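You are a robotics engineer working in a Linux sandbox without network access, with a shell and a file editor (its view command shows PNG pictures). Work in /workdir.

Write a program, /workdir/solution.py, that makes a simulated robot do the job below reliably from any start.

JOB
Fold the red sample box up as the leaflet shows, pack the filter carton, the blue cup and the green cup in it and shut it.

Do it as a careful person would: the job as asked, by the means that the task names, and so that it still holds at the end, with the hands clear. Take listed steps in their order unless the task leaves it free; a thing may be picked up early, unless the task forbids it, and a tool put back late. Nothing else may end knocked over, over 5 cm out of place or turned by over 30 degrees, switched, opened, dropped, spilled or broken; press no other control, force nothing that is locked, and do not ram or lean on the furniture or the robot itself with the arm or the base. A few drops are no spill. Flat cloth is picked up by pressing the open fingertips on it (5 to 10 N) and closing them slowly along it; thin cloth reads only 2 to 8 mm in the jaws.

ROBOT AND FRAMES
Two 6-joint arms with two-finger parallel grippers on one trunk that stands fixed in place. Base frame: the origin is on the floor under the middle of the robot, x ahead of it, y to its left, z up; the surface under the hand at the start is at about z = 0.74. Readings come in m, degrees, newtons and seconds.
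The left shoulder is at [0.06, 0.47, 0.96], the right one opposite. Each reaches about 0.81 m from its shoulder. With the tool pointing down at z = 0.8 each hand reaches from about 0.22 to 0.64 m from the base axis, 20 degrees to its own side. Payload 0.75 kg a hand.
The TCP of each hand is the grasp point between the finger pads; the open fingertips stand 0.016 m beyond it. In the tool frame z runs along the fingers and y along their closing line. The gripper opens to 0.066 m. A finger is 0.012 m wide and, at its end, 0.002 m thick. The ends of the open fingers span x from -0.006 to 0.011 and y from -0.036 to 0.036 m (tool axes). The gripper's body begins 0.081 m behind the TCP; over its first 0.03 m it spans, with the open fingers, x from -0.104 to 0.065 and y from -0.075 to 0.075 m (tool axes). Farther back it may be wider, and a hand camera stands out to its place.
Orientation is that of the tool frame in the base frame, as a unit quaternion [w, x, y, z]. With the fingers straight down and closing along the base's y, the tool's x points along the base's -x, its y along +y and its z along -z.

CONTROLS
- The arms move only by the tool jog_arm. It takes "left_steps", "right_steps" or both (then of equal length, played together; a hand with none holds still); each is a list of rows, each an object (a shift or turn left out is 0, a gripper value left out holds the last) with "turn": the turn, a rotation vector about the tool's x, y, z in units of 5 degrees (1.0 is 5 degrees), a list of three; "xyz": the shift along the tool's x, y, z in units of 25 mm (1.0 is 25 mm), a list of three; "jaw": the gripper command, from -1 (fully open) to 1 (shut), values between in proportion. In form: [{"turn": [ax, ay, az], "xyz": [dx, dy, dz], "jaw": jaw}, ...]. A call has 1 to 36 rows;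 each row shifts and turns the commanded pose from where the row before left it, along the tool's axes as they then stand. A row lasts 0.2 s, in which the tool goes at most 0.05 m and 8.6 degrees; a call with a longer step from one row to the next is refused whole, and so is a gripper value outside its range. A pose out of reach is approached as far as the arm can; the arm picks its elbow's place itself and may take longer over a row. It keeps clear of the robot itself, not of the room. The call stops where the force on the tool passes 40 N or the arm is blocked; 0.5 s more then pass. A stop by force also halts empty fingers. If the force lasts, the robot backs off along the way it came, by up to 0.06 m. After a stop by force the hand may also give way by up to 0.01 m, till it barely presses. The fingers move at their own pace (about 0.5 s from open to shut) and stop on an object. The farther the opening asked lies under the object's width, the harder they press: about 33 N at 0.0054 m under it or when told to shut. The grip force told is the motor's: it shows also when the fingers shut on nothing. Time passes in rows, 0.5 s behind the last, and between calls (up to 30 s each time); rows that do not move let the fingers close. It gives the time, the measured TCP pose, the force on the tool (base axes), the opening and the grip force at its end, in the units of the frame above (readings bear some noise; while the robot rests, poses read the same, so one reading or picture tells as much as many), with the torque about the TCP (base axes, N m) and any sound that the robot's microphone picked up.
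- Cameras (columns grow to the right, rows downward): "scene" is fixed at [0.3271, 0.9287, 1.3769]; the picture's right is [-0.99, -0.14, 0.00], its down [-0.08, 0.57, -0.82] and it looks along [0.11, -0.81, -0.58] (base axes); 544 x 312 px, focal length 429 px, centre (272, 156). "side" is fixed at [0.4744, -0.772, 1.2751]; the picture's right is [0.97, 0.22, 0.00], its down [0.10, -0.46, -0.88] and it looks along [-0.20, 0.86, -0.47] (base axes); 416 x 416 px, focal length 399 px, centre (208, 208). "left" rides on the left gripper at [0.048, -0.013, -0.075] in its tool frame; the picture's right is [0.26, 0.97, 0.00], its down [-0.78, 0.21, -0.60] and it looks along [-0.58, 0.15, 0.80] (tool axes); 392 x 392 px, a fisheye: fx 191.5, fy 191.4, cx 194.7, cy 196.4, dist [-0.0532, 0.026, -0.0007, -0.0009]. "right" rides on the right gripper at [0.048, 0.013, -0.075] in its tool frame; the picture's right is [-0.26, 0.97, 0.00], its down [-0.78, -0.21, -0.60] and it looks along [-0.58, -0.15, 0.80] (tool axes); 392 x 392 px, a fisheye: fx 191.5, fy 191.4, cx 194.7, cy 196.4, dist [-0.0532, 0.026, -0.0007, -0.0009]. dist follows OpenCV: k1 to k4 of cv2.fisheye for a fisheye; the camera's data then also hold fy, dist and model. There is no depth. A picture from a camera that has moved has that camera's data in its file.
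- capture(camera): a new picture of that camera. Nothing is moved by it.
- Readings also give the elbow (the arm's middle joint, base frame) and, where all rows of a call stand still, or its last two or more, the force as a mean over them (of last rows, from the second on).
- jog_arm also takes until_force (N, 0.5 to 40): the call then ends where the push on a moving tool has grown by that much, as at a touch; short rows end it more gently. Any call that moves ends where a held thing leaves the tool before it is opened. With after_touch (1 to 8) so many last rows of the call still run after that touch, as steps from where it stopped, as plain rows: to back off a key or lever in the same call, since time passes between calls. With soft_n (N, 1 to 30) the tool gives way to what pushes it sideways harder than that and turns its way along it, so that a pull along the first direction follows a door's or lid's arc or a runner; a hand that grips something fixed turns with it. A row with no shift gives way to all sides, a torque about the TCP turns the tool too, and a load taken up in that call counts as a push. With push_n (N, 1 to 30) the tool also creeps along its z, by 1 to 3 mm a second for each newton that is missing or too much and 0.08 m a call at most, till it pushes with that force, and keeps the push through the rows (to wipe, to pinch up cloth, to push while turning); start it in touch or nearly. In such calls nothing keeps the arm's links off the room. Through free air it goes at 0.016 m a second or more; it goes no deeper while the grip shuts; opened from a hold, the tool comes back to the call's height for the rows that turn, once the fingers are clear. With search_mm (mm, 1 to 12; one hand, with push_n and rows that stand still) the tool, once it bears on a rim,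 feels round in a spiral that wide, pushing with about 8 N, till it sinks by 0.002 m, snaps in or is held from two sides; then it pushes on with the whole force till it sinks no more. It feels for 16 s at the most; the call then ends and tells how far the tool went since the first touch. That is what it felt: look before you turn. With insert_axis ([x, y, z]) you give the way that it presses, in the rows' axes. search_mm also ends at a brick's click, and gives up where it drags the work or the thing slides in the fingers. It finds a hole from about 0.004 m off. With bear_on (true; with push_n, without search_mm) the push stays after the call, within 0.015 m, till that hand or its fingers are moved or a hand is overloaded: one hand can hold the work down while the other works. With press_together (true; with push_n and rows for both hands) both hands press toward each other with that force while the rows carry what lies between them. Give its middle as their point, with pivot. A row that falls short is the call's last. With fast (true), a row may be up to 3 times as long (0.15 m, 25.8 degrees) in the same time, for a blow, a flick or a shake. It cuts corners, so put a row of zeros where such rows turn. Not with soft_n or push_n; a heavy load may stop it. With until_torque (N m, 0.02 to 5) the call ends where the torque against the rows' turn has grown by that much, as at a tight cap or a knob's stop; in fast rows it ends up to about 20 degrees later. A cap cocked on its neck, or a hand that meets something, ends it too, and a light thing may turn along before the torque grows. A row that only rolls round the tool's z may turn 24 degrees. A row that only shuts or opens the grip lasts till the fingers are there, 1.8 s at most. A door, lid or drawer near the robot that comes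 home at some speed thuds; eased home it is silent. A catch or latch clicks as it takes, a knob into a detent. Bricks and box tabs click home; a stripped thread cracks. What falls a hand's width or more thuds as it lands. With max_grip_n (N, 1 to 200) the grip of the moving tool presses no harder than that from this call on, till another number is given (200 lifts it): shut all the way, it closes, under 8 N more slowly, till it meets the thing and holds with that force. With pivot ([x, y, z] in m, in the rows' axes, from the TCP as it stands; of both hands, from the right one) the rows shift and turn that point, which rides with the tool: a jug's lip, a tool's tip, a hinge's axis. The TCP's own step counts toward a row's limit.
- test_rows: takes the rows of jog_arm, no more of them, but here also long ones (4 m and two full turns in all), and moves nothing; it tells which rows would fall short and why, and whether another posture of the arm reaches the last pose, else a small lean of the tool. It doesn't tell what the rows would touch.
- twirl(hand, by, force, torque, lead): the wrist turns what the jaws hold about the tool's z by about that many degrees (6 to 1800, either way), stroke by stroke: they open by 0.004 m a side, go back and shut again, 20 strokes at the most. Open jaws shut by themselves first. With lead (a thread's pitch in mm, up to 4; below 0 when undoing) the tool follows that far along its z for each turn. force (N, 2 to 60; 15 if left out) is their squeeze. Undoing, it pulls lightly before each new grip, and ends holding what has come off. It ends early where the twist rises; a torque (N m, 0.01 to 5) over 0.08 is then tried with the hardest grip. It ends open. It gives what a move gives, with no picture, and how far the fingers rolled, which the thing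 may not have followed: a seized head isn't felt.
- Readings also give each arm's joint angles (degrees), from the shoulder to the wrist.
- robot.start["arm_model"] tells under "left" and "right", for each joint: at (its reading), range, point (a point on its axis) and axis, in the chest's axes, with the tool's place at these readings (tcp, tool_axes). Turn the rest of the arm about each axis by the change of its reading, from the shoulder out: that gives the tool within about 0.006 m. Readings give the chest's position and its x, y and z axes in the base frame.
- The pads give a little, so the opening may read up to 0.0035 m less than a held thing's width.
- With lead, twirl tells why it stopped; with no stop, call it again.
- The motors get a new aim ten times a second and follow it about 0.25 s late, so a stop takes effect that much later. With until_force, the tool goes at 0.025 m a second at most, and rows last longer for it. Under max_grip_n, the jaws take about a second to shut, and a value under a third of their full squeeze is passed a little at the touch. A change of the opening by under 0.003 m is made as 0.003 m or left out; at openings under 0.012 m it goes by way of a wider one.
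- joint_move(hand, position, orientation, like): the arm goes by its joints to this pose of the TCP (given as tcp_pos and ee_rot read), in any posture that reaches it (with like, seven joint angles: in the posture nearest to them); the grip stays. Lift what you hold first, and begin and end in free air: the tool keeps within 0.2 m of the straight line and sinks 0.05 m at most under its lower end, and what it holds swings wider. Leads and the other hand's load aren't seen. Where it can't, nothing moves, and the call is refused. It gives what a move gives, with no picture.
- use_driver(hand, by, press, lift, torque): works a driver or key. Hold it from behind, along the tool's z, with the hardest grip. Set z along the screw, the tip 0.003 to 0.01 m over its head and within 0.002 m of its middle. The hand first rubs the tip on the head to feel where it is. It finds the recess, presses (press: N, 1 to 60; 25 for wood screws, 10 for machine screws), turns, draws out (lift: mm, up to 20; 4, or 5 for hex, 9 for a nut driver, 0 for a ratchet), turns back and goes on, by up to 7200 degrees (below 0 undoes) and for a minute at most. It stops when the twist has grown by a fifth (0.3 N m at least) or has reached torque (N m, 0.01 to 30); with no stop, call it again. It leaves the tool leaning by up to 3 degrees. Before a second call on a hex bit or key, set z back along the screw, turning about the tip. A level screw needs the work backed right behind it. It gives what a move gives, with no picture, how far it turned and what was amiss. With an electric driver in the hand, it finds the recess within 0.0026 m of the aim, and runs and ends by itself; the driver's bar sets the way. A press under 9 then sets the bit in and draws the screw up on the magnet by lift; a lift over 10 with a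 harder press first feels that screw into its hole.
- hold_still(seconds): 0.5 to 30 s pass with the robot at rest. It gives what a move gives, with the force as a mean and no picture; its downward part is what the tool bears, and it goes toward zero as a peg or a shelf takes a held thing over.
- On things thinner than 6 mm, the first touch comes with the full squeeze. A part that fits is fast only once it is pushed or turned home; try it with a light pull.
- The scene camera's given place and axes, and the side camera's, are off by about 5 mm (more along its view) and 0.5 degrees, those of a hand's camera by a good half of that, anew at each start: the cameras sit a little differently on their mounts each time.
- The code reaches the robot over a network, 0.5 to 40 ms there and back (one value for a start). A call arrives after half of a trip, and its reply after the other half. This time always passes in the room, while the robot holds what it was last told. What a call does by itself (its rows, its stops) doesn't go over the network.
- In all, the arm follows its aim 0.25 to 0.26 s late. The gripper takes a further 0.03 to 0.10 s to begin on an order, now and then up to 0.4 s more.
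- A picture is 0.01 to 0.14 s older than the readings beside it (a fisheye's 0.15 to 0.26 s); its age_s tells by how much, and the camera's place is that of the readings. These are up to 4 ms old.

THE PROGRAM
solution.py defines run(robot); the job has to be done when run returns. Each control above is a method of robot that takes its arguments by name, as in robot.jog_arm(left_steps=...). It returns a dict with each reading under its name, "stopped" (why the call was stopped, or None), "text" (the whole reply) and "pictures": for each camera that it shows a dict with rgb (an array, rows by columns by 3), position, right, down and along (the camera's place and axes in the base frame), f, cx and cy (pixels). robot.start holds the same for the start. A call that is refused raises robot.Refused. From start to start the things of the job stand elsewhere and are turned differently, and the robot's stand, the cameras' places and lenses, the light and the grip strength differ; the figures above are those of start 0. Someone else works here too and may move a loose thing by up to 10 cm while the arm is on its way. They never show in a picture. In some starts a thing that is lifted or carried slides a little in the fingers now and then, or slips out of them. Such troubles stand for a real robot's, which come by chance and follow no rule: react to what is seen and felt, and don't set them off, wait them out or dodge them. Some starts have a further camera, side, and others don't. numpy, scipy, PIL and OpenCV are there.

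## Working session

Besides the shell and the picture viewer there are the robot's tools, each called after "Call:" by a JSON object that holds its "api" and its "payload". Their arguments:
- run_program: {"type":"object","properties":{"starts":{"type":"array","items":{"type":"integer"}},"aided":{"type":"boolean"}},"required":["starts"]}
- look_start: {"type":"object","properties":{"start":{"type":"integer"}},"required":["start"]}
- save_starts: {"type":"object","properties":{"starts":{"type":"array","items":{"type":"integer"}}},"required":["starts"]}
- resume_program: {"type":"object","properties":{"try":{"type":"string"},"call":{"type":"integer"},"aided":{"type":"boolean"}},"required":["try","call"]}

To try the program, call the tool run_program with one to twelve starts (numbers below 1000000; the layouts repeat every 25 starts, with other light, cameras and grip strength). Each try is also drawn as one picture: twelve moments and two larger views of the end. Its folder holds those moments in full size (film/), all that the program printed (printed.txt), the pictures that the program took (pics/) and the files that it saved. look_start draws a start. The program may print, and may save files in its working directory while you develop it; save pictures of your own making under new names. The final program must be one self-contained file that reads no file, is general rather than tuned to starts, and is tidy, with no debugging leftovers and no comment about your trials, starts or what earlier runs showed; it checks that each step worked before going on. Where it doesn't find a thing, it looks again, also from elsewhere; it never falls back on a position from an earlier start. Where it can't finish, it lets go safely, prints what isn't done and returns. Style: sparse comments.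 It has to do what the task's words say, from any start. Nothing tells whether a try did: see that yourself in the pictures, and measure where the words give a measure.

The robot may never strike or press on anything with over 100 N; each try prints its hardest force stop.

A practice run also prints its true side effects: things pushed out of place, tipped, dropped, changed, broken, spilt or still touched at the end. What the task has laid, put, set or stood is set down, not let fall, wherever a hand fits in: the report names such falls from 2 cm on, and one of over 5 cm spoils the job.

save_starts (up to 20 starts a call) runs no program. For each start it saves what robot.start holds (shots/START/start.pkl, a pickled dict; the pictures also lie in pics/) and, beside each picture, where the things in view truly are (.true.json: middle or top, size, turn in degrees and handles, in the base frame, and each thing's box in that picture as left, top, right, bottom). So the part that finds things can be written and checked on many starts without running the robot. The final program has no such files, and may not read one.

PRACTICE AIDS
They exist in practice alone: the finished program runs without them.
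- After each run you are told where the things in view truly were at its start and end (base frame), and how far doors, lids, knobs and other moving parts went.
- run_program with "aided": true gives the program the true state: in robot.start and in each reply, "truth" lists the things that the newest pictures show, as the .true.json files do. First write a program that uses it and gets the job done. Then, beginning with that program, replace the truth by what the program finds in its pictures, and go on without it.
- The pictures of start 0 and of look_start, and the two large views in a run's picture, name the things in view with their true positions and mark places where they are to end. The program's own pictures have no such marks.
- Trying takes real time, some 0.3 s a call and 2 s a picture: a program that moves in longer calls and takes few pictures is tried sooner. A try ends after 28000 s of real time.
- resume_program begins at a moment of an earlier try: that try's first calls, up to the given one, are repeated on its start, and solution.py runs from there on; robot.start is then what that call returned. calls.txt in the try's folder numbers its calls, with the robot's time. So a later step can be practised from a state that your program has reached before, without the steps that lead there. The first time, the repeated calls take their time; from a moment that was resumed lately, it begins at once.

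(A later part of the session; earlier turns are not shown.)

```bash
cd /workdir; cat src/a_base.py src/b_box.py
```

```text
"""Folds the red sample box, packs it and shuts it. Lengths are in mm, angles in degrees."""
import copy
import functools
import itertools
import re

import cv2
import numpy as np
from scipy.ndimage import binary_opening, distance_transform_edt, label, map_coordinates
from scipy.spatial import cKDTree
from scipy.spatial.transform import Rotation

TABLE = 740.0
SIGN = {'left': 1, 'right': -1}
X, Y, Z = np.eye(3)


class Failed(Exception):
    pass


def vec(*a):
    return np.array(a, float)


def unit(v):
    return v / (np.linalg.norm(v, axis=-1, keepdims=True) + 1e-12)


def rot(v):
    return Rotation.from_rotvec(v, degrees=True).as_matrix()


def rotvec(R):
    return Rotation.from_matrix(R).as_rotvec(degrees=True)


def cos_sin(a):
    return np.cos(np.radians(a)), np.sin(np.radians(a))


def rz(a):
    c, s = cos_sin(a)
    return np.array([[c, -s, 0], [s, c, 0], [0, 0, 1]])


def ry(a):
    c, s = cos_sin(a)
    return np.array([[c, 0, s], [0, 1, 0], [-s, 0, c]])


def wrap(a):
    return (a + 180) % 360 - 180


def tool(azimuth, tilt, roll=0):
    """Fingers lean from straight down by tilt toward azimuth, rolled about their own axis."""
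    return rz(azimuth) @ ry(180 - tilt) @ rz(roll)


# ---------------------------------------------------------------- kinematics

UPPER, FORE, HAND, KINK = 305.94, 300.0, 199.7, 11.31


def shoulder(side):
    return vec(60, 470 * side, 960)


def chain(side, q):
    """Points and axes of the six joints, TCP and tool axes."""
    waist = rz(q[0])
    elbow = shoulder(side) + waist @ ry(q[1] + KINK)[:, 2] * UPPER
    fore = waist @ ry(q[1] + q[2]) @ rz(q[3])
    wrist = elbow + fore[:, 2] * FORE
    R = fore @ ry(q[4]) @ rz(q[5])
    points = np.array([shoulder(side), shoulder(side), elbow, wrist, wrist, wrist])
    axes = np.array([Z, waist[:, 1], waist[:, 1], fore[:, 2], fore[:, 1], R[:, 2]])
    return points, axes, wrist + R[:, 2] * HAND, R


def forward(side, q):
    return chain(side, q)[2:]


def inverse(side, p, R):
    d = p - R[:, 2] * HAND - shoulder(side)
    bend = np.arccos(np.clip((d @ d - UPPER ** 2 - FORE ** 2) / (2 * UPPER * FORE), -1, 1))
    lean = np.arctan2(np.hypot(d[0], d[1]), d[2]) - np.arctan2(FORE * np.sin(bend), UPPER + FORE * np.cos(bend))
    waist, lean, bend = np.degrees([np.arctan2(d[1], d[0]), lean, bend])
    M = (rz(waist) @ ry(lean + bend)).T @ R
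    w = np.degrees([np.arctan2(M[1, 2], M[0, 2]), np.arccos(np.clip(M[2, 2], -1, 1)), np.arctan2(M[2, 1], -M[2, 0])])
    return np.r_[waist, lean - KINK, bend + KINK, w]


def jacobian(side, q, point=np.zeros(3)):
    """Shift of a point of the tool (mm) and its turn (degrees) for each degree of the joints."""
    points, axes, p, R = chain(side, q)
    return np.r_[np.radians(np.cross(axes, p + R @ point - points).T), axes.T]


# ---------------------------------------------------------------- pictures

class Camera:
    def __init__(self, picture):
        self.rgb = picture['rgb']
        self.p = np.array(picture['position']) * 1000
        u, _, v = np.linalg.svd(np.array([picture[k] for k in ('right', 'down', 'along')]).T)
        self.R = u @ v
        self.f = vec(picture['f'], picture.get('fy', picture['f']))
        self.c = vec(picture['cx'], picture['cy'])
        self.dist = picture['dist'] if picture.get('model') == 'fisheye' else None

    def bend(self, a):
        return a * (1 + sum(k * a ** (2 * i + 2) for i, k in enumerate(self.dist)))

    def project(self, points, move=None):
        """Pixels of the points; move is a further shift and turn of the camera."""
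        p, R = (self.p, self.R) if move is None else (self.p + move[:3], rot(move[3:]) @ self.R)
        c = (points - p) @ R
        if self.dist is None:
            return self.c + self.f * c[..., :2] / np.maximum(c[..., 2:], 1e-3)
        r = np.linalg.norm(c[..., :2], axis=-1, keepdims=True) + 1e-9
        return self.c + self.f * c[..., :2] / r * self.bend(np.minimum(np.arctan2(r, c[..., 2:]), 1.5))

    def rays(self, pixels):
        m = (pixels - self.c) / self.f
        if self.dist is None:
            return unit(np.concatenate([m, np.ones_like(m[..., :1])], -1)) @ self.R.T
        a = np.linspace(0, 1.6, 400)
        a = np.interp(np.linalg.norm(m, axis=-1, keepdims=True), self.bend(a), a)
        return np.concatenate([unit(m) * np.sin(a), np.cos(a)], -1) @ self.R.T

    def covers(self, pixels, margin=3):
        h, w = self.rgb.shape[:2]
        inside = (pixels >= margin).all(-1) & (pixels < vec(w, h) - 1 - margin).all(-1)
        return inside if self.dist is None else inside & (np.linalg.norm(pixels - self.c, axis=-1) < 193 - margin)

    def move(self, move):
        self.p, self.R = self.p + move[:3], rot(move[3:]) @ self.R


def sample(image, pixels):
    return map_coordinates(image, [pixels[..., 1], pixels[..., 0]], order=1, mode='nearest')


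def along(corners, spacing, closed=False):
    """Evenly spread points of a polyline, with its direction at each."""
    corners = np.array(corners, float)
    points, ways = [], []
    for a, b in zip(corners, np.roll(corners, -1, 0) if closed else corners[1:]):
        n = int(round(np.linalg.norm(b - a) / spacing))
        points += [a + (b - a) * (i + 0.5) / n for i in range(n)]
        ways += [unit(b - a)] * n
    return np.array(points), np.array(ways)


def normals(camera, points, ways, outward, move=None):
    pixels = camera.project(points, move)
    t = unit(camera.project(points + ways, move) - pixels)
    n = np.c_[t[:, 1], -t[:, 0]]
    return pixels, n * np.sign(((camera.project(points + outward, move) - pixels) * n).sum(1, keepdims=True))


def find_drops(image, pixels, n, reach):
    """Where the image falls most steeply along each normal, and by how much."""
    far = np.ceil(np.max(reach, initial=1)) + 1
    s = np.arange(-far, far + 0.01, 0.25)
    profile = sample(image, pixels[:, None] + n[:, None] * s[:, None])
    drop = (profile[:, :-8] - profile[:, 8:]) * (abs(s[4:-4]) <= np.reshape(reach, (-1, 1)))
    return pixels + n * s[4:-4][drop.argmax(1)][:, None], drop.max(1)


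def robust_step(residual, x, scale, prior, rounds=3):
    """Gauss-Newton with outliers played down; prior is the expected size of each unknown."""
    for _ in range(rounds):
        r = residual(x)
        J = np.array([(residual(x + d * 0.01) - r) / 0.01 for d in np.eye(len(x))]).T
        w = 1 / (1 + (r / scale) ** 2) / scale ** 2
        H = J.T @ (J * w[:, None])
        x = x - np.linalg.solve(H + np.diag(1 / prior ** 2), J.T @ (w * r) + x / prior ** 2)
    return x, H


# ---------------------------------------------------------------- the box
# Box frame: origin under the middle of the base, x toward the lid, y to the left.

CARD = 3.0


def mirrored(half):
    return list(half) + [(x, -y) for x, y in half[::-1]]


def make_panels():
    """name: (parent, point of the crease, way from the crease to the free edge, flat outline)"""
    panels = {
        'base': (None, (0, 0), (1, 0), mirrored([(-64.1, 91.2), (64, 91.2)])),
        'front': ('base', (-64.1, 0), (-1, 0), mirrored([(-113.3, 92.7), (-64.1, 92.7)])),
        'top': ('front', (-113.3, 0), (-1, 0), mirrored([(-119.3, 90), (-113.3, 90)])),
        'inner': ('top', (-119.3, 0), (-1, 0), mirrored([(-166.2, 86.5), (-119.3, 89.2)])),
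        'back': ('base', (64, 0), (1, 0), mirrored([(64, 92.7), (113, 92.7)])),
        'lid': ('back', (113, 0), (1, 0), mirrored([(113, 88), (231, 88)])),
        'flap': ('lid', (231, 0), (1, 0), mirrored([(231, 82.6), (272.5, 71.4)]))}
    for s in (1, -1):
        for name, parent, at, way, outline in (
                ('side', 'base', (0, 91.2), (0, 1), [(-60.8, 91.2), (-60.8, 141), (60.8, 141), (60.8, 91.2)]),
                ('front ear', ('side', s), (-60.8, 117), (-1, 0),
                 [(-60.8, 94.5), (-120.7, 94.5), (-120.7, 129), (-100, 139.3), (-60.8, 139.3)]),
                ('back ear', ('side', s), (60.8, 117), (1, 0),
                 [(60.8, 139.3), (97.5, 139.3), (117.8, 129), (117.8, 94.5), (60.8, 94.5)]),
                ('wing', 'lid', (171, 86.7), (0, 1),
                 [(119.5, 86.7), (121.2, 94), (126.2, 102.5), (142.3, 117.6), (164, 128.5), (209.4, 128.5), (224.7, 86.7)])):
            panels[name, s] = parent, at * vec(1, s), way * vec(1, s), np.array(outline)[::s] * (1, s)
    return {k: (parent, np.r_[at, CARD / 2], np.r_[way, 0.0], np.array(outline, float))
            for k, (parent, at, way, outline) in panels.items()}


PANELS = make_panels()
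OUTLINE = np.array(mirrored([
    (-166.2, 32.5), (-169.3, 33.5), (-169.3, 66), (-166.2, 67.3), (-166.2, 86.5), (-120.7, 89.2), (-120.7, 129),
    (-100, 139.3), (-61, 139.3), (-61, 140.9), (61, 140.9), (61, 139.3), (97.5, 139.3), (117.8, 129), (117.8, 94.5),
    (119.5, 87), (121.2, 94), (126.2, 102.5), (142.3, 117.6), (164, 128.5), (209.4, 128.5), (224.2, 88.4),
    (231.4, 88.4), (231.4, 82.6), (272.5, 71.4)]))
RIM, RIM_WAY = along(np.c_[OUTLINE, np.full(len(OUTLINE), CARD)], 5, closed=True)
RIM, RIM_WAY = (a[(abs(abs(RIM[:, 0]) - 119) > 3) | (abs(RIM[:, 1]) > 97)] for a in (RIM, RIM_WAY))
RIM_OUT = np.cross(Z, RIM_WAY)


class Box:
    def __init__(self, x, y, yaw):
        self.pose = vec(x, y, yaw)
        self.angles = dict.fromkeys(PANELS, 0.0)

    @property
    def R(self):
        return rz(self.pose[2])

    def world(self, *point):
        """Base-frame place of a point, or of an array of points, given in the box frame."""
        return np.squeeze(np.array(point, float)) @ self.R.T + vec(*self.pose[:2], TABLE)

    def local(self, points):
        return (points - vec(*self.pose[:2], TABLE)) @ self.R

    def frames(self, angles=None):
        """For each panel the turn and shift that take its flat points into the base frame."""
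        angles = {**self.angles, **(angles or {})}
        frames = {None: (self.R, self.world(0, 0, 0))}
        for name, (parent, at, way, _) in PANELS.items():
            R, t = frames[parent]
            fold = rot(np.cross(way, Z) * angles[name]) if angles[name] else np.eye(3)
            frames[name] = R @ fold, t + R @ (at - fold @ at)
        return frames

    def stacked(self):
        return [np.array(part) for part in zip(*list(self.frames().values())[1:])]

    def point(self, name, reach, slide=0.0, above=0.0, angles=None):
        """A point of a panel: reach from its crease, slide along it, above its inner face."""
        _, at, way, _ = PANELS[name]
        R, t = self.frames(angles)[name]
        return R @ (at + way * reach + abs(np.cross(way, Z)) * slide + Z * above) + t

    def distance(self, points, angles=None, skip=()):
        frames, nearest = self.frames(angles), np.inf
        for name, (_, _, _, outline) in PANELS.items():
            if name not in skip:
                R, t = frames[name]
                nearest = np.minimum(nearest, block_distance((points - t) @ R, np.r_[outline.min(0), 0],
                                                             np.r_[outline.max(0), CARD]))
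        return nearest


def block_distance(points, low, high):
    d = np.maximum(low - points, points - high)
    return np.linalg.norm(np.maximum(d, 0), axis=-1) + np.minimum(d.max(-1), 0)


def redness(rgb):
    f = cv2.GaussianBlur(rgb.astype(np.float32), (0, 0), 0.7)
    return (f[..., 0] - f[..., 1]) / (f[..., 0] + f[..., 1] + 30)


def sight_blank(camera, box, search, prior=(30, 10)):
    """The move of the camera that lays the flat blank's outline on its picture, and how firmly it is known."""
    red, light = redness(camera.rgb), camera.rgb.max(2).astype(np.float32)
    points, ways, out = box.world(RIM), RIM_WAY @ box.R.T, RIM_OUT @ box.R.T
    seen = np.where(light > 0.45 * np.median(light[60:250, 100:290]), red, np.nan)
    pixels, n = normals(camera, points[::3], ways[::3], out[::3])
    pairs = camera.p + 100 * camera.rays(np.array([pixels - 4 * n, pixels + 4 * n]))
    steps = np.arange(-search, search + 0.01, min(1.4, search / 5))
    best, move = -1, None
    for turn in np.stack(np.meshgrid(steps, steps, steps[::2]), -1).reshape(-1, 3):
        trial = np.r_[0, 0, 0, camera.R @ turn]
        inner, outer = sample(seen, camera.project(pairs, trial))
        score = np.nansum(np.clip(inner - outer, -0.15, 0.15))
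        if score > best:
            best, move = score, trial
    for reach in (10, 7, 5, 3, 2):
        pixels, n = normals(camera, points, ways, out, move)
        edge, drop = find_drops(red, pixels, n, reach)
        good = (drop > 0.07) & np.isfinite(sample(seen, edge + 3 * n)) & camera.covers(edge)
        if good.sum() < 50:
            return None

        def residual(m):
            return ((camera.project(points[good], m) - edge[good]) * n[good]).sum(1)
        move, firmness = robust_step(residual, move, reach / 4, np.repeat(prior, 3))
    return (move, firmness) if (np.abs(residual(move)) < 0.7).sum() >= 50 else None


class Item:
    def __init__(self, name, size, pose):
        self.name, self.size, self.pose, self.z = name, vec(*size), vec(*pose), TABLE
        self.round = size[0] == size[1]

    def distance(self, points):
        local = (points - vec(*self.pose[:2], self.z)) @ rz(self.pose[2])
        if self.round:
            local = np.stack([np.hypot(local[..., 0], local[..., 1]), 0 * local[..., 1], local[..., 2]], -1)
        return block_distance(local, self.size * (-0.5, -0.5, 0), self.size * (0.5, 0.5, 1))


SIZES = {'filter carton': (75, 36, 30), 'blue cup': (42, 42, 32), 'green cup': (52, 52, 29)}
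```

```bash
cd /workdir; cat src/d_map.py src/d_track.py
```

```text
# ---------------------------------------------------------------- the table from above

CELL = 5.0
GROUND = np.stack([*np.mgrid[0:900:CELL, -650:650:CELL], np.full((180, 260), TABLE)], -1)


def ground_view(camera, height=0.0):
    """The picture laid on the table's plane, and where it shows that plane rather than the dark robot."""
    pixels = camera.project(GROUND + Z * height).astype(np.float32)
    rgb = cv2.remap(cv2.GaussianBlur(camera.rgb, (0, 0), 0.8), pixels[..., 0], pixels[..., 1], cv2.INTER_LINEAR)
    shown = camera.covers(pixels)
    middle = shown & (abs(GROUND[..., 0] - 450) < 200) & (abs(GROUND[..., 1] + 50) < 350)
    if middle.sum() < 100:
        return rgb, shown & False, middle
    shown &= rgb.max(2) > 0.5 * np.percentile(rgb.max(2)[middle], 70)
    return rgb, shown, shown & middle


def find_blank(cameras):
    """Rough pose of the flat blank, or None."""
    votes, count = 0, 1e-3
    for camera in cameras:
        rgb, shown, middle = ground_view(camera)
        if middle.any():
            red = redness(rgb)
            table = min(np.percentile(red[middle], 25), 0.15)
            votes, count = votes + np.clip((red - table - 0.14) / 0.08, -1, 1) * shown, count + shown
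    votes = np.pad((votes / np.maximum(count, 1) + 0 * GROUND[..., 0]).astype(np.float32), 60)
    best, pose = 0.35, None
    for yaw in range(-90, 91, 3):
        inside = np.zeros((121, 121), np.uint8)
        cv2.fillPoly(inside, [np.int32((OUTLINE @ rz(yaw)[:2, :2].T / CELL + 60)[:, ::-1] * 8)], 1, shift=3)
        ring = cv2.dilate(inside, np.ones((15, 15))) - inside
        score = cv2.matchTemplate(votes, np.float32(inside / inside.sum() - ring / ring.sum()) / 2, cv2.TM_CCORR)
        if score.max() > best:
            best, pose = score.max(), np.r_[GROUND[np.unravel_index(score.argmax(), score.shape)][:2], yaw]
    return pose


def tints(rgb):
    """Red over green and green over blue, as logarithms."""
    f = np.log(rgb.astype(np.float32) + 8)
    return f[..., :2] - f[..., 1:]


def map_obstacles(cameras, box, items):
    """For each cell, the distance to whatever large thing no picture shows to be bare table."""
    beside = box.distance(GROUND)
    free = (beside < 12) | (GROUND[..., 0] < 290) | (GROUND[..., 1] > 430) | (GROUND[..., 1] < -300)
    for item in items:
        free |= item.distance(GROUND) < 20
    near = np.zeros_like(free)
    for camera in sorted(cameras, key=lambda c: c.dist is None):
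        rgb, shown, _ = ground_view(camera)
        ring = shown & (beside > 20) & (beside < 120) & (GROUND[..., 0] > 260)
        if ring.sum() > 300:
            like = np.linalg.norm(tints(rgb) - np.median(tints(rgb)[ring], 0), axis=-1) < 0.09
            free |= binary_opening(like & shown, np.ones((4, 4))) & ~(near & (camera.dist is None))
            near |= shown & (camera.dist is not None)
    patches = label(binary_opening(~free, np.ones((3, 3))))[0]
    return distance_transform_edt((patches == 0) | (np.bincount(patches.ravel()) < 400)[patches]) * CELL


# ---------------------------------------------------------------- following the box

def panel_sides(outline):
    """Outward normals of a panel's sides, and how far out each lies."""
    out = unit(np.roll(outline, -1, 0) - outline) @ [[0, 1], [-1, 0]]
    out *= np.sign(((outline - outline.mean(0)) * out).sum(1, keepdims=True))
    return out, (out * outline).sum(1)


def panel_edges():
    """Points round each flat panel: its number, their place, direction and outward normal, and which are cut."""
    parts = []
    for number, (_, _, _, outline) in enumerate(PANELS.values()):
        points, ways = along(np.c_[outline, np.full(len(outline), CARD / 2)], 8, closed=True)
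        out = np.cross(Z, ways)
        out *= np.sign(((points[:, :2] - outline.mean(0)) * out[:, :2]).sum(1, keepdims=True))
        cut = ~np.any([((points + out)[:, :2] @ n.T < limit).all(1) for n, limit in SIDES], axis=0)
        parts.append((np.full(len(points), number), points, ways, out, cut))
    return map(np.concatenate, zip(*parts))


SIDES = [panel_sides(panel[3]) for panel in PANELS.values()]
OWNER, EDGE, EDGE_WAY, EDGE_OUT, CUT = panel_edges()
CREASES = list(PANELS)[1:]


class Sight:
    """A picture, and the edges of the box at which its red should end."""

    def __init__(self, camera):
        self.camera, self.red = camera, redness(camera.rgb)

    def depth(self, frames, rays):
        nearest = np.full(rays.shape[:-1], np.inf)
        for R, t, (out, limit) in zip(*frames, SIDES):
            origin, way = (self.camera.p - t) @ R, rays @ R
            far = (CARD / 2 - origin[2]) / (way[..., 2] + 1e-9)
            hit = ((origin[:2] + far[..., None] * way[..., :2]) @ out.T < limit).all(-1) & (far > 0)
            nearest = np.where(hit, np.minimum(nearest, far), nearest)
        return nearest

    def edges(self, box, move=None):
        """Which edge points show, their flat places, pixels, outward normals and pixels for each mm."""
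        camera, frames = self.camera, box.stacked()
        R = frames[0][OWNER]
        points, ways, out = (np.einsum('nij,nj->ni', R, v) for v in (EDGE, EDGE_WAY, EDGE_OUT))
        points += frames[1][OWNER]
        far = np.linalg.norm(camera.p - points, axis=1)
        back = (camera.p - points) / far[:, None]
        face = np.sign((back * R[..., 2]).sum(1, keepdims=True)) * CARD / 2
        pixels, n = normals(camera, points + face * R[..., 2], ways, out)
        scale = camera.f[0] / far
        step = n * np.maximum(2, 3 * scale)[:, None]
        inset = points - 2 * out - camera.p
        own, inside, outside = self.depth(frames, np.array([unit(inset), *camera.rays(np.array([pixels - step, pixels + step]))]))
        shown = (own > np.linalg.norm(inset, axis=1) - 1) & np.isfinite(inside) & camera.covers(pixels, 6)
        shown &= np.isinf(outside) | CUT & ((back * out).sum(1) * scale > 0.15)
        return shown, (EDGE + face * Z)[shown], pixels[shown], n[shown], scale[shown]

    def evidence(self, pixels, n, reach):
        """For each edge point: 1 where red ends within reach, below 0 where it does not, 0 where no red is seen."""
        spots = pixels[..., None, :] + (n * reach[:, None])[:, None] * np.linspace(-1, 1, 7)[:, None]
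        red = sample(self.red, spots)
        drop = np.clip((red[..., :2].max(-1) - red[..., 1:].min(-1) - 0.04) / 0.08, 0, 1)
        return (1.6 * drop - 0.6) * (red[..., :2].max(-1) > 0.15)

    def support(self, box, slack):
        _, _, pixels, n, scale = self.edges(box)
        return self.evidence(pixels, n, 1.5 + slack * scale).sum()


def scan_angle(sights, box, name):
    """Sets a crease to the angle that the pictures support best."""
    held = box.angles[name]
    step = {'back': 2, 'lid': 2.5, 'front': 4}.get(name, 6)
    scores = {}
    for angle in held + step * np.arange(-int((held + 6) / step), (112 - held) / step):
        box.angles[name] = angle
        scores[angle] = sum(sight.support(box, 3.5) for sight in sights) - 0.03 * abs(angle - held)
    box.angles[name] = max(scores, key=scores.get, default=held)
    return scores


def refine(sights, box, unsure, slacks):
    """Fits pose and angles to the edges, each camera being a little off as well; returns the share that fits."""
    pose, angles = box.pose.copy(), vec(*(box.angles[name] for name in CREASES))
    prior = np.r_[8, 8, 3, [5 if name in unsure else 1.5 for name in CREASES],
                  np.ravel([np.repeat((0.6, 0.03) if s.camera.dist is None else (0.8, 0.3), 3) for s in sights])]
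    x = np.zeros(len(prior))

    def set_box(x):
        box.pose, box.angles = pose + x[:3], dict(zip(PANELS, [0, *angles + x[3:17]]))
        return box.stacked()

    def residual(x):
        R, t = set_box(x)
        return np.concatenate([((sight.camera.project(np.einsum('nij,nj->ni', R[owner], flat) + t[owner], move) - edge) * n).sum(1) / unit
                               for sight, move, (owner, flat, edge, n, unit) in zip(sights, x[17:].reshape(-1, 6), matches)])
    for slack in slacks:
        set_box(x)
        matches, count = [], 0
        for sight in sights:
            shown, flat, pixels, n, scale = sight.edges(box)
            reach = np.minimum(1.5 + slack * scale, 25)
            edge, drop = find_drops(sight.red, pixels, n, reach)
            weight = sight.evidence(pixels, n, reach)
            good = (weight > 0) & (drop > 0.05)
            count += (weight != 0).sum()
            matches.append((OWNER[shown][good], flat[good], edge[good], n[good], (0.4 + 0.25 * slack * scale)[good]))
        x, firmness = robust_step(residual, x, 1, prior, 2)
    fits = (abs(residual(x)) < 2).sum()
    return fits, count, np.sqrt(np.diag(np.linalg.inv(firmness + np.diag(prior ** -2.0))))[:17]
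```

```bash
cd /workdir; cat src/c_arm.py src/e_robot.py
```

```text
# ---------------------------------------------------------------- the arms

OPEN = 66.0
DEAD_BAND = vec(0.12, 0.8, 0.43, 0.2, 0.22, 0.15)
SAG = vec(0, 1.0, 0.5, 0, 0, 0)
CLOSE_ENOUGH = vec(0.07, 0.08, 0.1, 0.3, 0.17, 0.5)
GIVE = vec(0.7, 0.2, 0.2, 0.3, 0.05, 0.3)  # degrees for each N m
BLOCKS = np.array([((-22, -78, -95), (22, 78, -70)), ((40, -28, -95), (65, 28, -70)),
                   ((-120, -21, -135), (-35, 21, -90)), ((-35, -35, -230), (35, 35, -95))])
FINGER_EDGES = (([(-1.2, 33.3, 11.7), (-15.9, 37, -30.3)], (-1, -1, 0)),
                ([(1.9, 33, 14.7), (6.9, 33, 14.7)], (0, -1, 1)),
                ([(9.6, 37, 11.7), (15, 46.3, -13.3)], (1, 0, 0.5)))


def tip(finger=0, gap=OPEN):
    """The end of the finger on the tool's +y or -y side, or (0) the middle between them."""
    return vec(4.5, finger * (gap / 2 + 1), 16.2)


@functools.lru_cache(None)
def finger_points(finger, gap, spacing):
    """Points on the four edges of a finger, in the tool frame."""
    rings = [[(x, finger * (gap / 2 + y), z) for x in xs for y in ys]
             for z, xs, ys in ((16.2, (0, 10), (0, 2)), (-28, (-16, 20), (4, 22)), (-68, (-27, 30), (7, 28)))]
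    return np.vstack([rings[0]] + [along(edge, spacing)[0] for edge in zip(*rings)])


@functools.lru_cache(None)
def hull(gap):
    """Points on the outside of the gripper, in the tool frame."""
    points = [*finger_points(1, gap, 10), *finger_points(-1, gap, 10)]
    for low, high in BLOCKS:
        axes = [np.linspace(a, b, 2 + (b - a) // 30) for a, b in zip(low, high)]
        points += list(np.stack(np.meshgrid(*axes), -1).reshape(-1, 3))
    return np.array(points)


class Way:
    """A pose to pass: the tool's point `at` lies at p. push is a force to exert there, gap the jaws' opening."""

    def __init__(self, p, R, at=(0, 0, 0), push=(0, 0, 0), gap=None):
        self.at, self.R, self.push, self.gap = vec(*at), R, vec(*push), gap
        self.tcp = p - R @ self.at

    @property
    def point(self):
        return self.tcp + self.R @ self.at

    def shifted(self, shift, push=(0, 0, 0)):
        return Way(self.point + shift, self.R, self.at, push, self.gap)

    def swung(self, hinge, turn):
        return Way(hinge + rot(turn) @ (self.point - hinge), rot(turn) @ self.R, self.at, self.push, self.gap)


class Arm:
    def __init__(self, name, reply):
        self.name, self.side = name, SIGN[name]
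        self.offsets = np.zeros(18)  # of the joints, the shoulder's place and turn, the camera's place and turn
        self.gap, self.middle, self.holding, self.carrying = OPEN, SAG.copy(), None, False
        self.read(reply)
        p, R = forward(self.side, self.q)
        camera = Camera(reply['pictures'][name])
        self.mount = vec(48.1, -12.8 * self.side, -74.9), R.T @ camera.R
        self.restart()

    def read(self, reply):
        turn = Rotation.from_quat(np.roll(reply[self.name + '_ee_rot'], -1)).as_matrix()
        self.q = inverse(self.side, np.array(reply[self.name + '_tcp_pos']) * 1000, turn)
        self.readings, self.force = reply[self.name + '_joint angles'], np.array(reply[self.name + '_force'])
        self.width = reply[self.name + '_gripper_width'] * 1000

    def restart(self):
        self.sent, self.aim = self.q, self.q
        self.heading, self.run, self.push, self.at = np.zeros(6), np.zeros(6), np.zeros(3), np.zeros(3)

    def pose(self, q=None, offsets=None):
        """Where the TCP truly is at these joint readings."""
        o = self.offsets if offsets is None else offsets
        p, R = forward(self.side, (self.q if q is None else q) + o[:6])
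        lean, pivot = rot(o[9:12]), shoulder(self.side)
        return lean @ (p - pivot) + pivot + o[6:9], lean @ R

    def joints(self, p, R):
        o = self.offsets
        lean, pivot = rot(o[9:12]), shoulder(self.side)
        return inverse(self.side, (p - pivot - o[6:9]) @ lean + pivot, lean.T @ R) - o[:6]

    def camera_pose(self, q=None, offsets=None):
        o = self.offsets if offsets is None else offsets
        p, R = self.pose(q, o)
        return p + R @ (self.mount[0] + o[12:15]), R @ rot(o[15:]) @ self.mount[1]

    def where(self, at):
        p, R = self.pose()
        return p + R @ at

    def body(self, q=None, gap=None):
        p, R = self.pose(self.aim if q is None else q)
        return p + hull(self.gap if gap is None else gap) @ R.T

    def row(self, q, gap, push=np.zeros(3), at=np.zeros(3)):
        """The next row toward joint readings q, led by what friction, sag and the push will take off it."""
        step, self.aim, self.gap, self.push, self.at = q - self.aim, q, gap, push, at
        self.heading = np.clip(self.heading + step / 0.08, -1, 1)
        self.run = np.where(self.run * step >= 0, self.run + step, step)
        torque = np.degrees(jacobian(self.side, q, at)[:3].T @ push) / 1000
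        p0, R0 = forward(self.side, self.sent)
        self.sent = q + DEAD_BAND * self.heading - self.middle + GIVE * torque
        p, R = forward(self.side, self.sent)
        return {'xyz': (R0.T @ (p - p0) / 25).tolist(), 'turn': (rotvec(R0.T @ R) / 5).tolist(),
                'jaw': float(1 - 2 * self.gap / OPEN)}

    def learn(self):
        """After a move through free air: where the joints come to rest beside their aim."""
        rest = np.clip(self.q - self.sent + DEAD_BAND * self.heading, SAG - 1, SAG + 1)
        self.middle += 0.3 * (rest - self.middle) * (abs(self.run) > 0.5)

    def correct(self):
        """Leads the joints on that rest beside their aim, and lets friction hold the others."""
        miss = self.q - self.aim
        off = abs(miss) > CLOSE_ENOUGH
        self.middle = np.clip(self.middle + miss * off * 0.35, SAG - 1, SAG + 1)
        self.heading = -np.sign(miss) * off

    def fit_fingers(self, cameras):
        """The camera's shift on its mount, from where the open fingers stand in its pictures."""
        light = np.percentile([c.rgb.max(2) for c in cameras], 75, axis=0).astype(np.float32)
        dark = -np.log(cv2.GaussianBlur(light, (0, 0), 0.7) + 10)
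        camera = copy.copy(cameras[0])
        camera.p, camera.R = self.mount
        points, ways, out = [], [], []
        for flip in (vec(1, 1, 1), vec(1, -1, 1)):
            for (a, b), side in FINGER_EDGES:
                points += list(np.linspace(a, b, 8) * flip)
                ways += [unit(np.subtract(b, a)) * flip] * 8
                out += [side * flip] * 8
        points, ways, out = np.array(points), np.array(ways), np.array(out)
        shifts = np.stack(np.meshgrid(*[np.arange(-9, 9.1, 1.5)] * 3), -1).reshape(-1, 1, 3)
        pixels, n = camera.project(points - shifts), normals(camera, points, ways, out)[1]
        contrast = np.clip(sample(dark, pixels - 2 * n) - sample(dark, pixels + 2 * n), 0, 0.5)
        move = np.r_[shifts[contrast.sum(1).argmax(), 0], 0, 0, 0]
        for reach in (4, 3, 2):
            pixels, n = normals(camera, points, ways, out, move)
            edge, drop = find_drops(dark, pixels, n, reach)
            move, firmness = robust_step(lambda m: ((camera.project(points, m) - edge) * n).sum(1)[drop > 0.15],
                                         move, reach / 4, vec(3, 3, 3, 0.3, 0.3, 0.3))
        return move, firmness


def apart(a, b):
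    """The room between two grippers, each given as TCP, axes and opening."""
    room = np.inf
    for (p, R, gap), (other, turn, opening) in ((a, b), (b, a)):
        points = (other + hull(opening) @ turn.T - p) @ R
        jaws = [((-w, -gap / 2 - d, low), (w, gap / 2 + d, high)) for w, d, low, high in ((28, 28, -70, -20), (17, 17, -20, 16))]
        room = min(room, *(block_distance(points, *np.array(block)).min() for block in [*BLOCKS, *jaws]))
    return room


def slack(q):
    """How many degrees the joints are inside their comfortable range."""
    return min(q[2] - 32, 150 - q[2], 130 - abs(q[3]), q[4] - 14, 118 - q[4], 168 - abs(q[5]), 64 - q[1])


def weights(firmness, slack):
    """Turns an error into standard deviations, given how firmly it was measured and the model's own slack."""
    return np.linalg.cholesky(np.linalg.inv(np.linalg.inv(firmness + 1e-6 * np.eye(6)) + np.diag(slack ** 2))).T


OFFSET_SIZES = 2 * vec(0.7, 0.5, 0.5, 3, 3, 3, 3, 3, 2, 0.25, 0.25, 0.01, 3, 3, 3, 0.3, 0.3, 0.3)


def calibrate(arms, views, fingers, pose):
    """Fits the arms' offsets and the blank's pose to views: (arm, readings, camera in the box frame, weights)."""
    def residual(x):
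        offsets, box = dict(zip(arms, x[:36].reshape(2, 18))), Box(*pose + x[36:])
        out = [W @ (offsets[arm][12:] - move) for arm, (move, W) in fingers.items()]
        for arm, q, (p, R), W in views:
            cp, cR = arm.camera_pose(q, offsets[arm])
            out.append(W @ np.r_[cp - box.world(p), rotvec(cR @ (box.R @ R).T)])
        return np.concatenate(out)
    x = np.r_[arms[0].offsets, arms[1].offsets, 0, 0, 0]
    for scale in (20, 6, 2):
        x, _ = robust_step(residual, x, scale, np.r_[OFFSET_SIZES, OFFSET_SIZES, 50, 50, 50], 2)
    arms[0].offsets, arms[1].offsets = x[:36].reshape(2, 18)
    return pose + x[36:], np.linalg.norm(residual(x)[12:].reshape(-1, 6), axis=1)


# ---------------------------------------------------------------- moving

PLATE = vec(-300, -700, 775), vec(178, 700, 835)
TALL = 270.0
ASTRAY = vec(0.6, 1.3, 1.1, 1.2, 1.2, 1.2)
VIEWS = ((0, 0, 0), (-25, 15, 70), (0, 30, 110), (20, 10, -40), (-35, 35, -90), (-35, 15, -130))


class Stopped(Failed):
    pass


class Hands:
    """Both arms, what stands round them, and moves that keep clear of it."""

    def __init__(self, robot):
        self.robot, self.sounds = robot, ''
        self.left, self.right = self.arms = [Arm(name, robot.start) for name in SIGN]
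        self.box, self.obstacles, self.items, self.in_hand = None, None, {}, None

    def other(self, arm):
        return self.left if arm is self.right else self.right

    def take(self, reply):
        for arm in self.arms:
            arm.read(reply)
        self.sounds += str(reply.get('heard') or '')
        return reply

    def wait(self, seconds):
        self.take(self.robot.hold_still(seconds=seconds))

    def picture(self, arm):
        camera = Camera(self.robot.capture(camera=arm.name)['pictures'][arm.name])
        camera.p, camera.R = arm.camera_pose()
        return camera

    def send(self, steps, rest=0, **options):
        """Plays each arm's steps (joints, opening, push, point pushed with), then rest rows that stand still."""
        steps = {arm: s + [s[-1]] * rest for arm, s in steps.items()}
        done, count = 0, len(next(iter(steps.values())))
        for _ in range(30):
            rows = {arm.name + '_steps': [arm.row(*step) for step in s[done:done + 36]] for arm, s in steps.items()}
            stopped = self.take(self.robot.jog_arm(**rows, **options))['stopped']
            if stopped:
                # A stop drops the commands of both arms. Card that gives way in the jaws causes one, too.
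                steps = {arm: steps.get(arm) or [(arm.aim, arm.gap, arm.push, arm.at)] * count for arm in self.arms}
                for arm in self.arms:
                    arm.restart()
                if 'left the tool' not in stopped or any(arm.carrying for arm in self.arms):
                    break
            done += max(int(re.search(r'row (\d+)', stopped + ' row 1')[1]) - 1, 0) if stopped else 36
            if done >= count:
                return
        raise Stopped(stopped)

    def move(self, paths, pace=12, rest=0):
        """Takes each arm straight through its list of ways, pace mm a row."""
        steps = {arm: [(arm.aim, arm.gap, arm.push)] for arm in paths}
        for ways in zip(*paths.values()):
            legs = [(arm, way, *arm.pose(steps[arm][-1][0]), *steps[arm][-1][1:3]) for arm, way in zip(paths, ways)]
            n = max(max(1, np.linalg.norm(way.tcp - p) / pace, np.linalg.norm(rotvec(R.T @ way.R)) / 5,
                        np.linalg.norm(way.push - push) / 4) for _, way, p, R, _, push in legs)
            for t in np.linspace(0, 1, int(np.ceil(n)) + 1)[1:]:
                for arm, way, p, R, gap, push in legs:
                    turn, point = R @ rot(rotvec(R.T @ way.R) * t), p + R @ way.at
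                    q = arm.joints(point + (way.point - point) * t - turn @ way.at, turn)
                    opening = gap if way.gap is None else gap + (way.gap - gap) * t
                    steps[arm].append((q, opening, push + (way.push - push) * t, way.at))
        self.send({arm: s[1:] for arm, s in steps.items()}, rest)

    def settle(self, arm, within=1.0):
        for _ in range(4):
            if np.linalg.norm(arm.pose()[0] - arm.pose(arm.aim)[0]) < within:
                break
            arm.correct()
            self.send({arm: [(arm.aim, arm.gap)]}, 1)

    def room_distance(self, points):
        near = block_distance(points, *PLATE)
        beside = map_coordinates(self.obstacles, ((points - GROUND[0, 0])[..., :2] / CELL).T, order=1, mode='nearest')
        near = np.minimum(near, np.maximum(beside.T, points[..., 2] - TABLE - TALL))
        for name, item in self.items.items():
            if name != self.in_hand:
                near = np.minimum(near, item.distance(points))
        return near

    def clearance(self, arm, q):
        points, other = arm.body(q), self.other(arm)
        return min(points[:, 2].min() - TABLE, self.room_distance(points).min(), self.box.distance(points).min(),
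                   apart((*arm.pose(q), arm.gap), (*other.pose(other.aim), other.gap)))

    def travel(self, arm, way, rest=0):
        """Through free air to a way, by the joints and over whatever lies between."""
        if way.gap is not None and way.gap < arm.gap:
            arm.gap = way.gap
        ends = [arm.pose(arm.aim), (way.tcp, way.R)]
        home = unit((shoulder(arm.side) - way.tcp) * [1, 1, 0])
        best, route = -np.inf, None
        for shift in (0 * Z, 40 * Z, 80 * Z, 140 * Z, 80 * Z + 80 * home, 200 * Z + 60 * home):
            stops = [arm.aim, *(arm.joints(p + shift, R) for p, R in ends), arm.joints(*ends[1])]
            path = np.vstack([np.linspace(a, b, 2 + int(self.rows_between(arm, a, b)))[1:]
                              for a, b in zip(stops, stops[1:]) if abs(b - a).max() > 1e-3] or [stops[-1]])
            room = np.array([self.clearance(arm, q) for q in [arm.aim, *path]])
            places = np.array([arm.pose(q)[0] for q in [arm.aim, *path]])
            need = np.minimum(*(room[end] + np.linalg.norm(places - places[end], axis=1) / 4 for end in (0, -1)))
            score = (room - np.minimum(need, 22)).min() - 5 * max(0, 15 - path[:, 2].min())
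            if score > best:
                best, route = score, path
            if score > -2:
                break
        if best < -2: log('TIGHT', arm.name, best)
        steps = [(q, arm.gap) for q in route]
        if way.gap is not None and way.gap != arm.gap:
            steps += [(route[-1], way.gap)] * 3
        self.send({arm: steps}, rest)
        if (abs(arm.q - arm.aim) > ASTRAY).any():
            self.align(arm, arm.aim)
        else:
            arm.learn()

    def align(self, arm, q):
        """Sets the arm's command anew: rows are relative, so one that fell short shifts all later ones."""
        p, R = forward(arm.side, q - arm.middle)
        self.take(self.robot.joint_move(hand=arm.name, position=(p / 1000).tolist(), like=arm.readings,
                                        orientation=np.roll(Rotation.from_matrix(R).as_quat(), 1).tolist()))
        arm.restart()
        arm.sent, arm.aim = q - arm.middle, q

    @staticmethod
    def rows_between(arm, a, b):
        v = np.array([jacobian(arm.side, q) @ (b - a) for q in (a, (a + b) / 2, b)])
        return max(np.linalg.norm(v[:, :3], axis=1).max() / 30, np.linalg.norm(v[:, 3:], axis=1).max() / 6.5,
                   abs(b - a).max() / 7)

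    def park(self, arm):
        self.travel(arm, Way(vec(290, 310 * arm.side, 950), tool(-40 * arm.side, 0), gap=OPEN))

    def reachable(self, arm, ways):
        return all(slack(arm.joints(way.tcp, way.R)) >= 0 for way in ways)

    def rate(self, arm, ways, beside=(), clear=False, floor=-np.inf):
        """The least room that the ways leave to the joints' limits, the surroundings, the other hand and (clear) the box."""
        joints = np.array([arm.joints(way.tcp, way.R) for way in ways])
        room = min(30, 2 * min(map(slack, joints)), 120 - abs(np.diff(joints, axis=0)).max(initial=0))
        for way in ways:
            if room > floor:
                gap = way.gap or 0.0
                points = way.tcp + hull(gap) @ way.R.T
                room = min(room, self.room_distance(points).min(), points[hull(gap)[:, 2] < -40, 2].min() - TABLE,
                           *(apart((way.tcp, way.R, gap), (w.tcp, w.R, w.gap or 0.0)) for w in beside))
                if clear:
                    room = min(room, 2 * self.box.distance(points[points[:, 2] > way.point[2] + 15]).min())
        return room

    def choose(self, arm, plan, *options, beside=(), clear=False, enough=30):
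        """Of the plan's options, each in order of preference, those that leave most room."""
        best, choice = -np.inf, None
        for index in sorted(itertools.product(*(range(len(o)) for o in options)), key=sum):
            values = [o[i] for o, i in zip(options, index)]
            if enough - sum(index) > best:
                room = min(enough, self.rate(arm, plan(*values), beside, clear, best + sum(index))) - sum(index)
                if room > best:
                    best, choice, self.room = room, values, room + sum(index)
        log('choice', arm.name, choice, self.room)
        return choice

    def view_of(self, arm, R, points, heights=(110, 150)):
        """A clear pose, turned as R, from which the hand's camera sees most of the points."""
        camera = copy.copy(self.lens[arm.name])
        centre, best, choice = points.mean(0), -np.inf, None
        for dx, dy, z in itertools.product(range(-200, 121, 40), range(-80, 241, 40), heights):
            way = Way(vec(centre[0] + dx, centre[1] + dy * arm.side, TABLE + z), R, gap=OPEN)
            camera.p, camera.R = way.tcp + R @ arm.mount[0], R @ arm.mount[1]
            pixels = camera.project(points)
            seen = camera.covers(pixels, 15) & ((pixels[:, 1] < 140) | (abs(pixels[:, 0] - 195) < 60))
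            score = (seen * np.minimum(1, 230 / np.linalg.norm(points - camera.p, axis=1)) ** 2).mean()
            if score > best and self.reachable(arm, [way]) and self.clearance(arm, arm.joints(way.tcp, R)) > 35:
                best, choice = score, way
        return choice

    def survey(self):
        """Finds the flat blank and measures the arms' errors against its outline."""
        cameras = [Camera(p) for p in self.robot.start['pictures'].values()]
        self.lens = {name: Camera(self.robot.start['pictures'][name]) for name in SIGN}
        pose = find_blank(cameras)
        self.box = Box(*pose)
        self.find_items(cameras)
        self.obstacles = map_obstacles(cameras, self.box, self.items.values())
        for arm in self.arms:
            self.align(arm, arm.q)
            self.park(arm)
        self.snap('clear', *[n for n in self.robot.start['pictures'] if n not in SIGN])
        shots = []
        for arm in self.arms:
            for turn, tilt, roll in VIEWS:
                way = self.view_of(arm, tool((turn - 50) * arm.side, tilt, roll * arm.side), self.box.world(RIM))
                if way:
                    self.travel(arm, way, rest=3)
                    shots.append((arm, arm.q, self.picture(arm)))
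            self.park(arm)
        fingers = {}
        for arm in self.arms:
            move, firmness = arm.fit_fingers([camera for a, _, camera in shots if a is arm])
            fingers[arm] = move, weights(firmness, vec(0.4, 0.4, 0.4, 0.1, 0.1, 0.1))
        for search in (10, 3):
            views = []
            for arm, q, camera in shots:
                camera.p, camera.R = arm.camera_pose(q)
                found = sight_blank(camera, self.box, search)
                if found:
                    camera.move(found[0])
                    views.append((arm, q, (self.box.local(camera.p), self.box.R.T @ camera.R),
                                  weights(found[1], vec(0.4, 0.4, 0.4, 0.08, 0.08, 0.08))))
            self.box.pose, misfit = calibrate(self.arms, views, fingers, self.box.pose)
            log('cal', pose, self.box.pose, misfit)
        self.obstacles = map_obstacles(cameras + [shot[2] for shot in shots], self.box, self.items.values())
```

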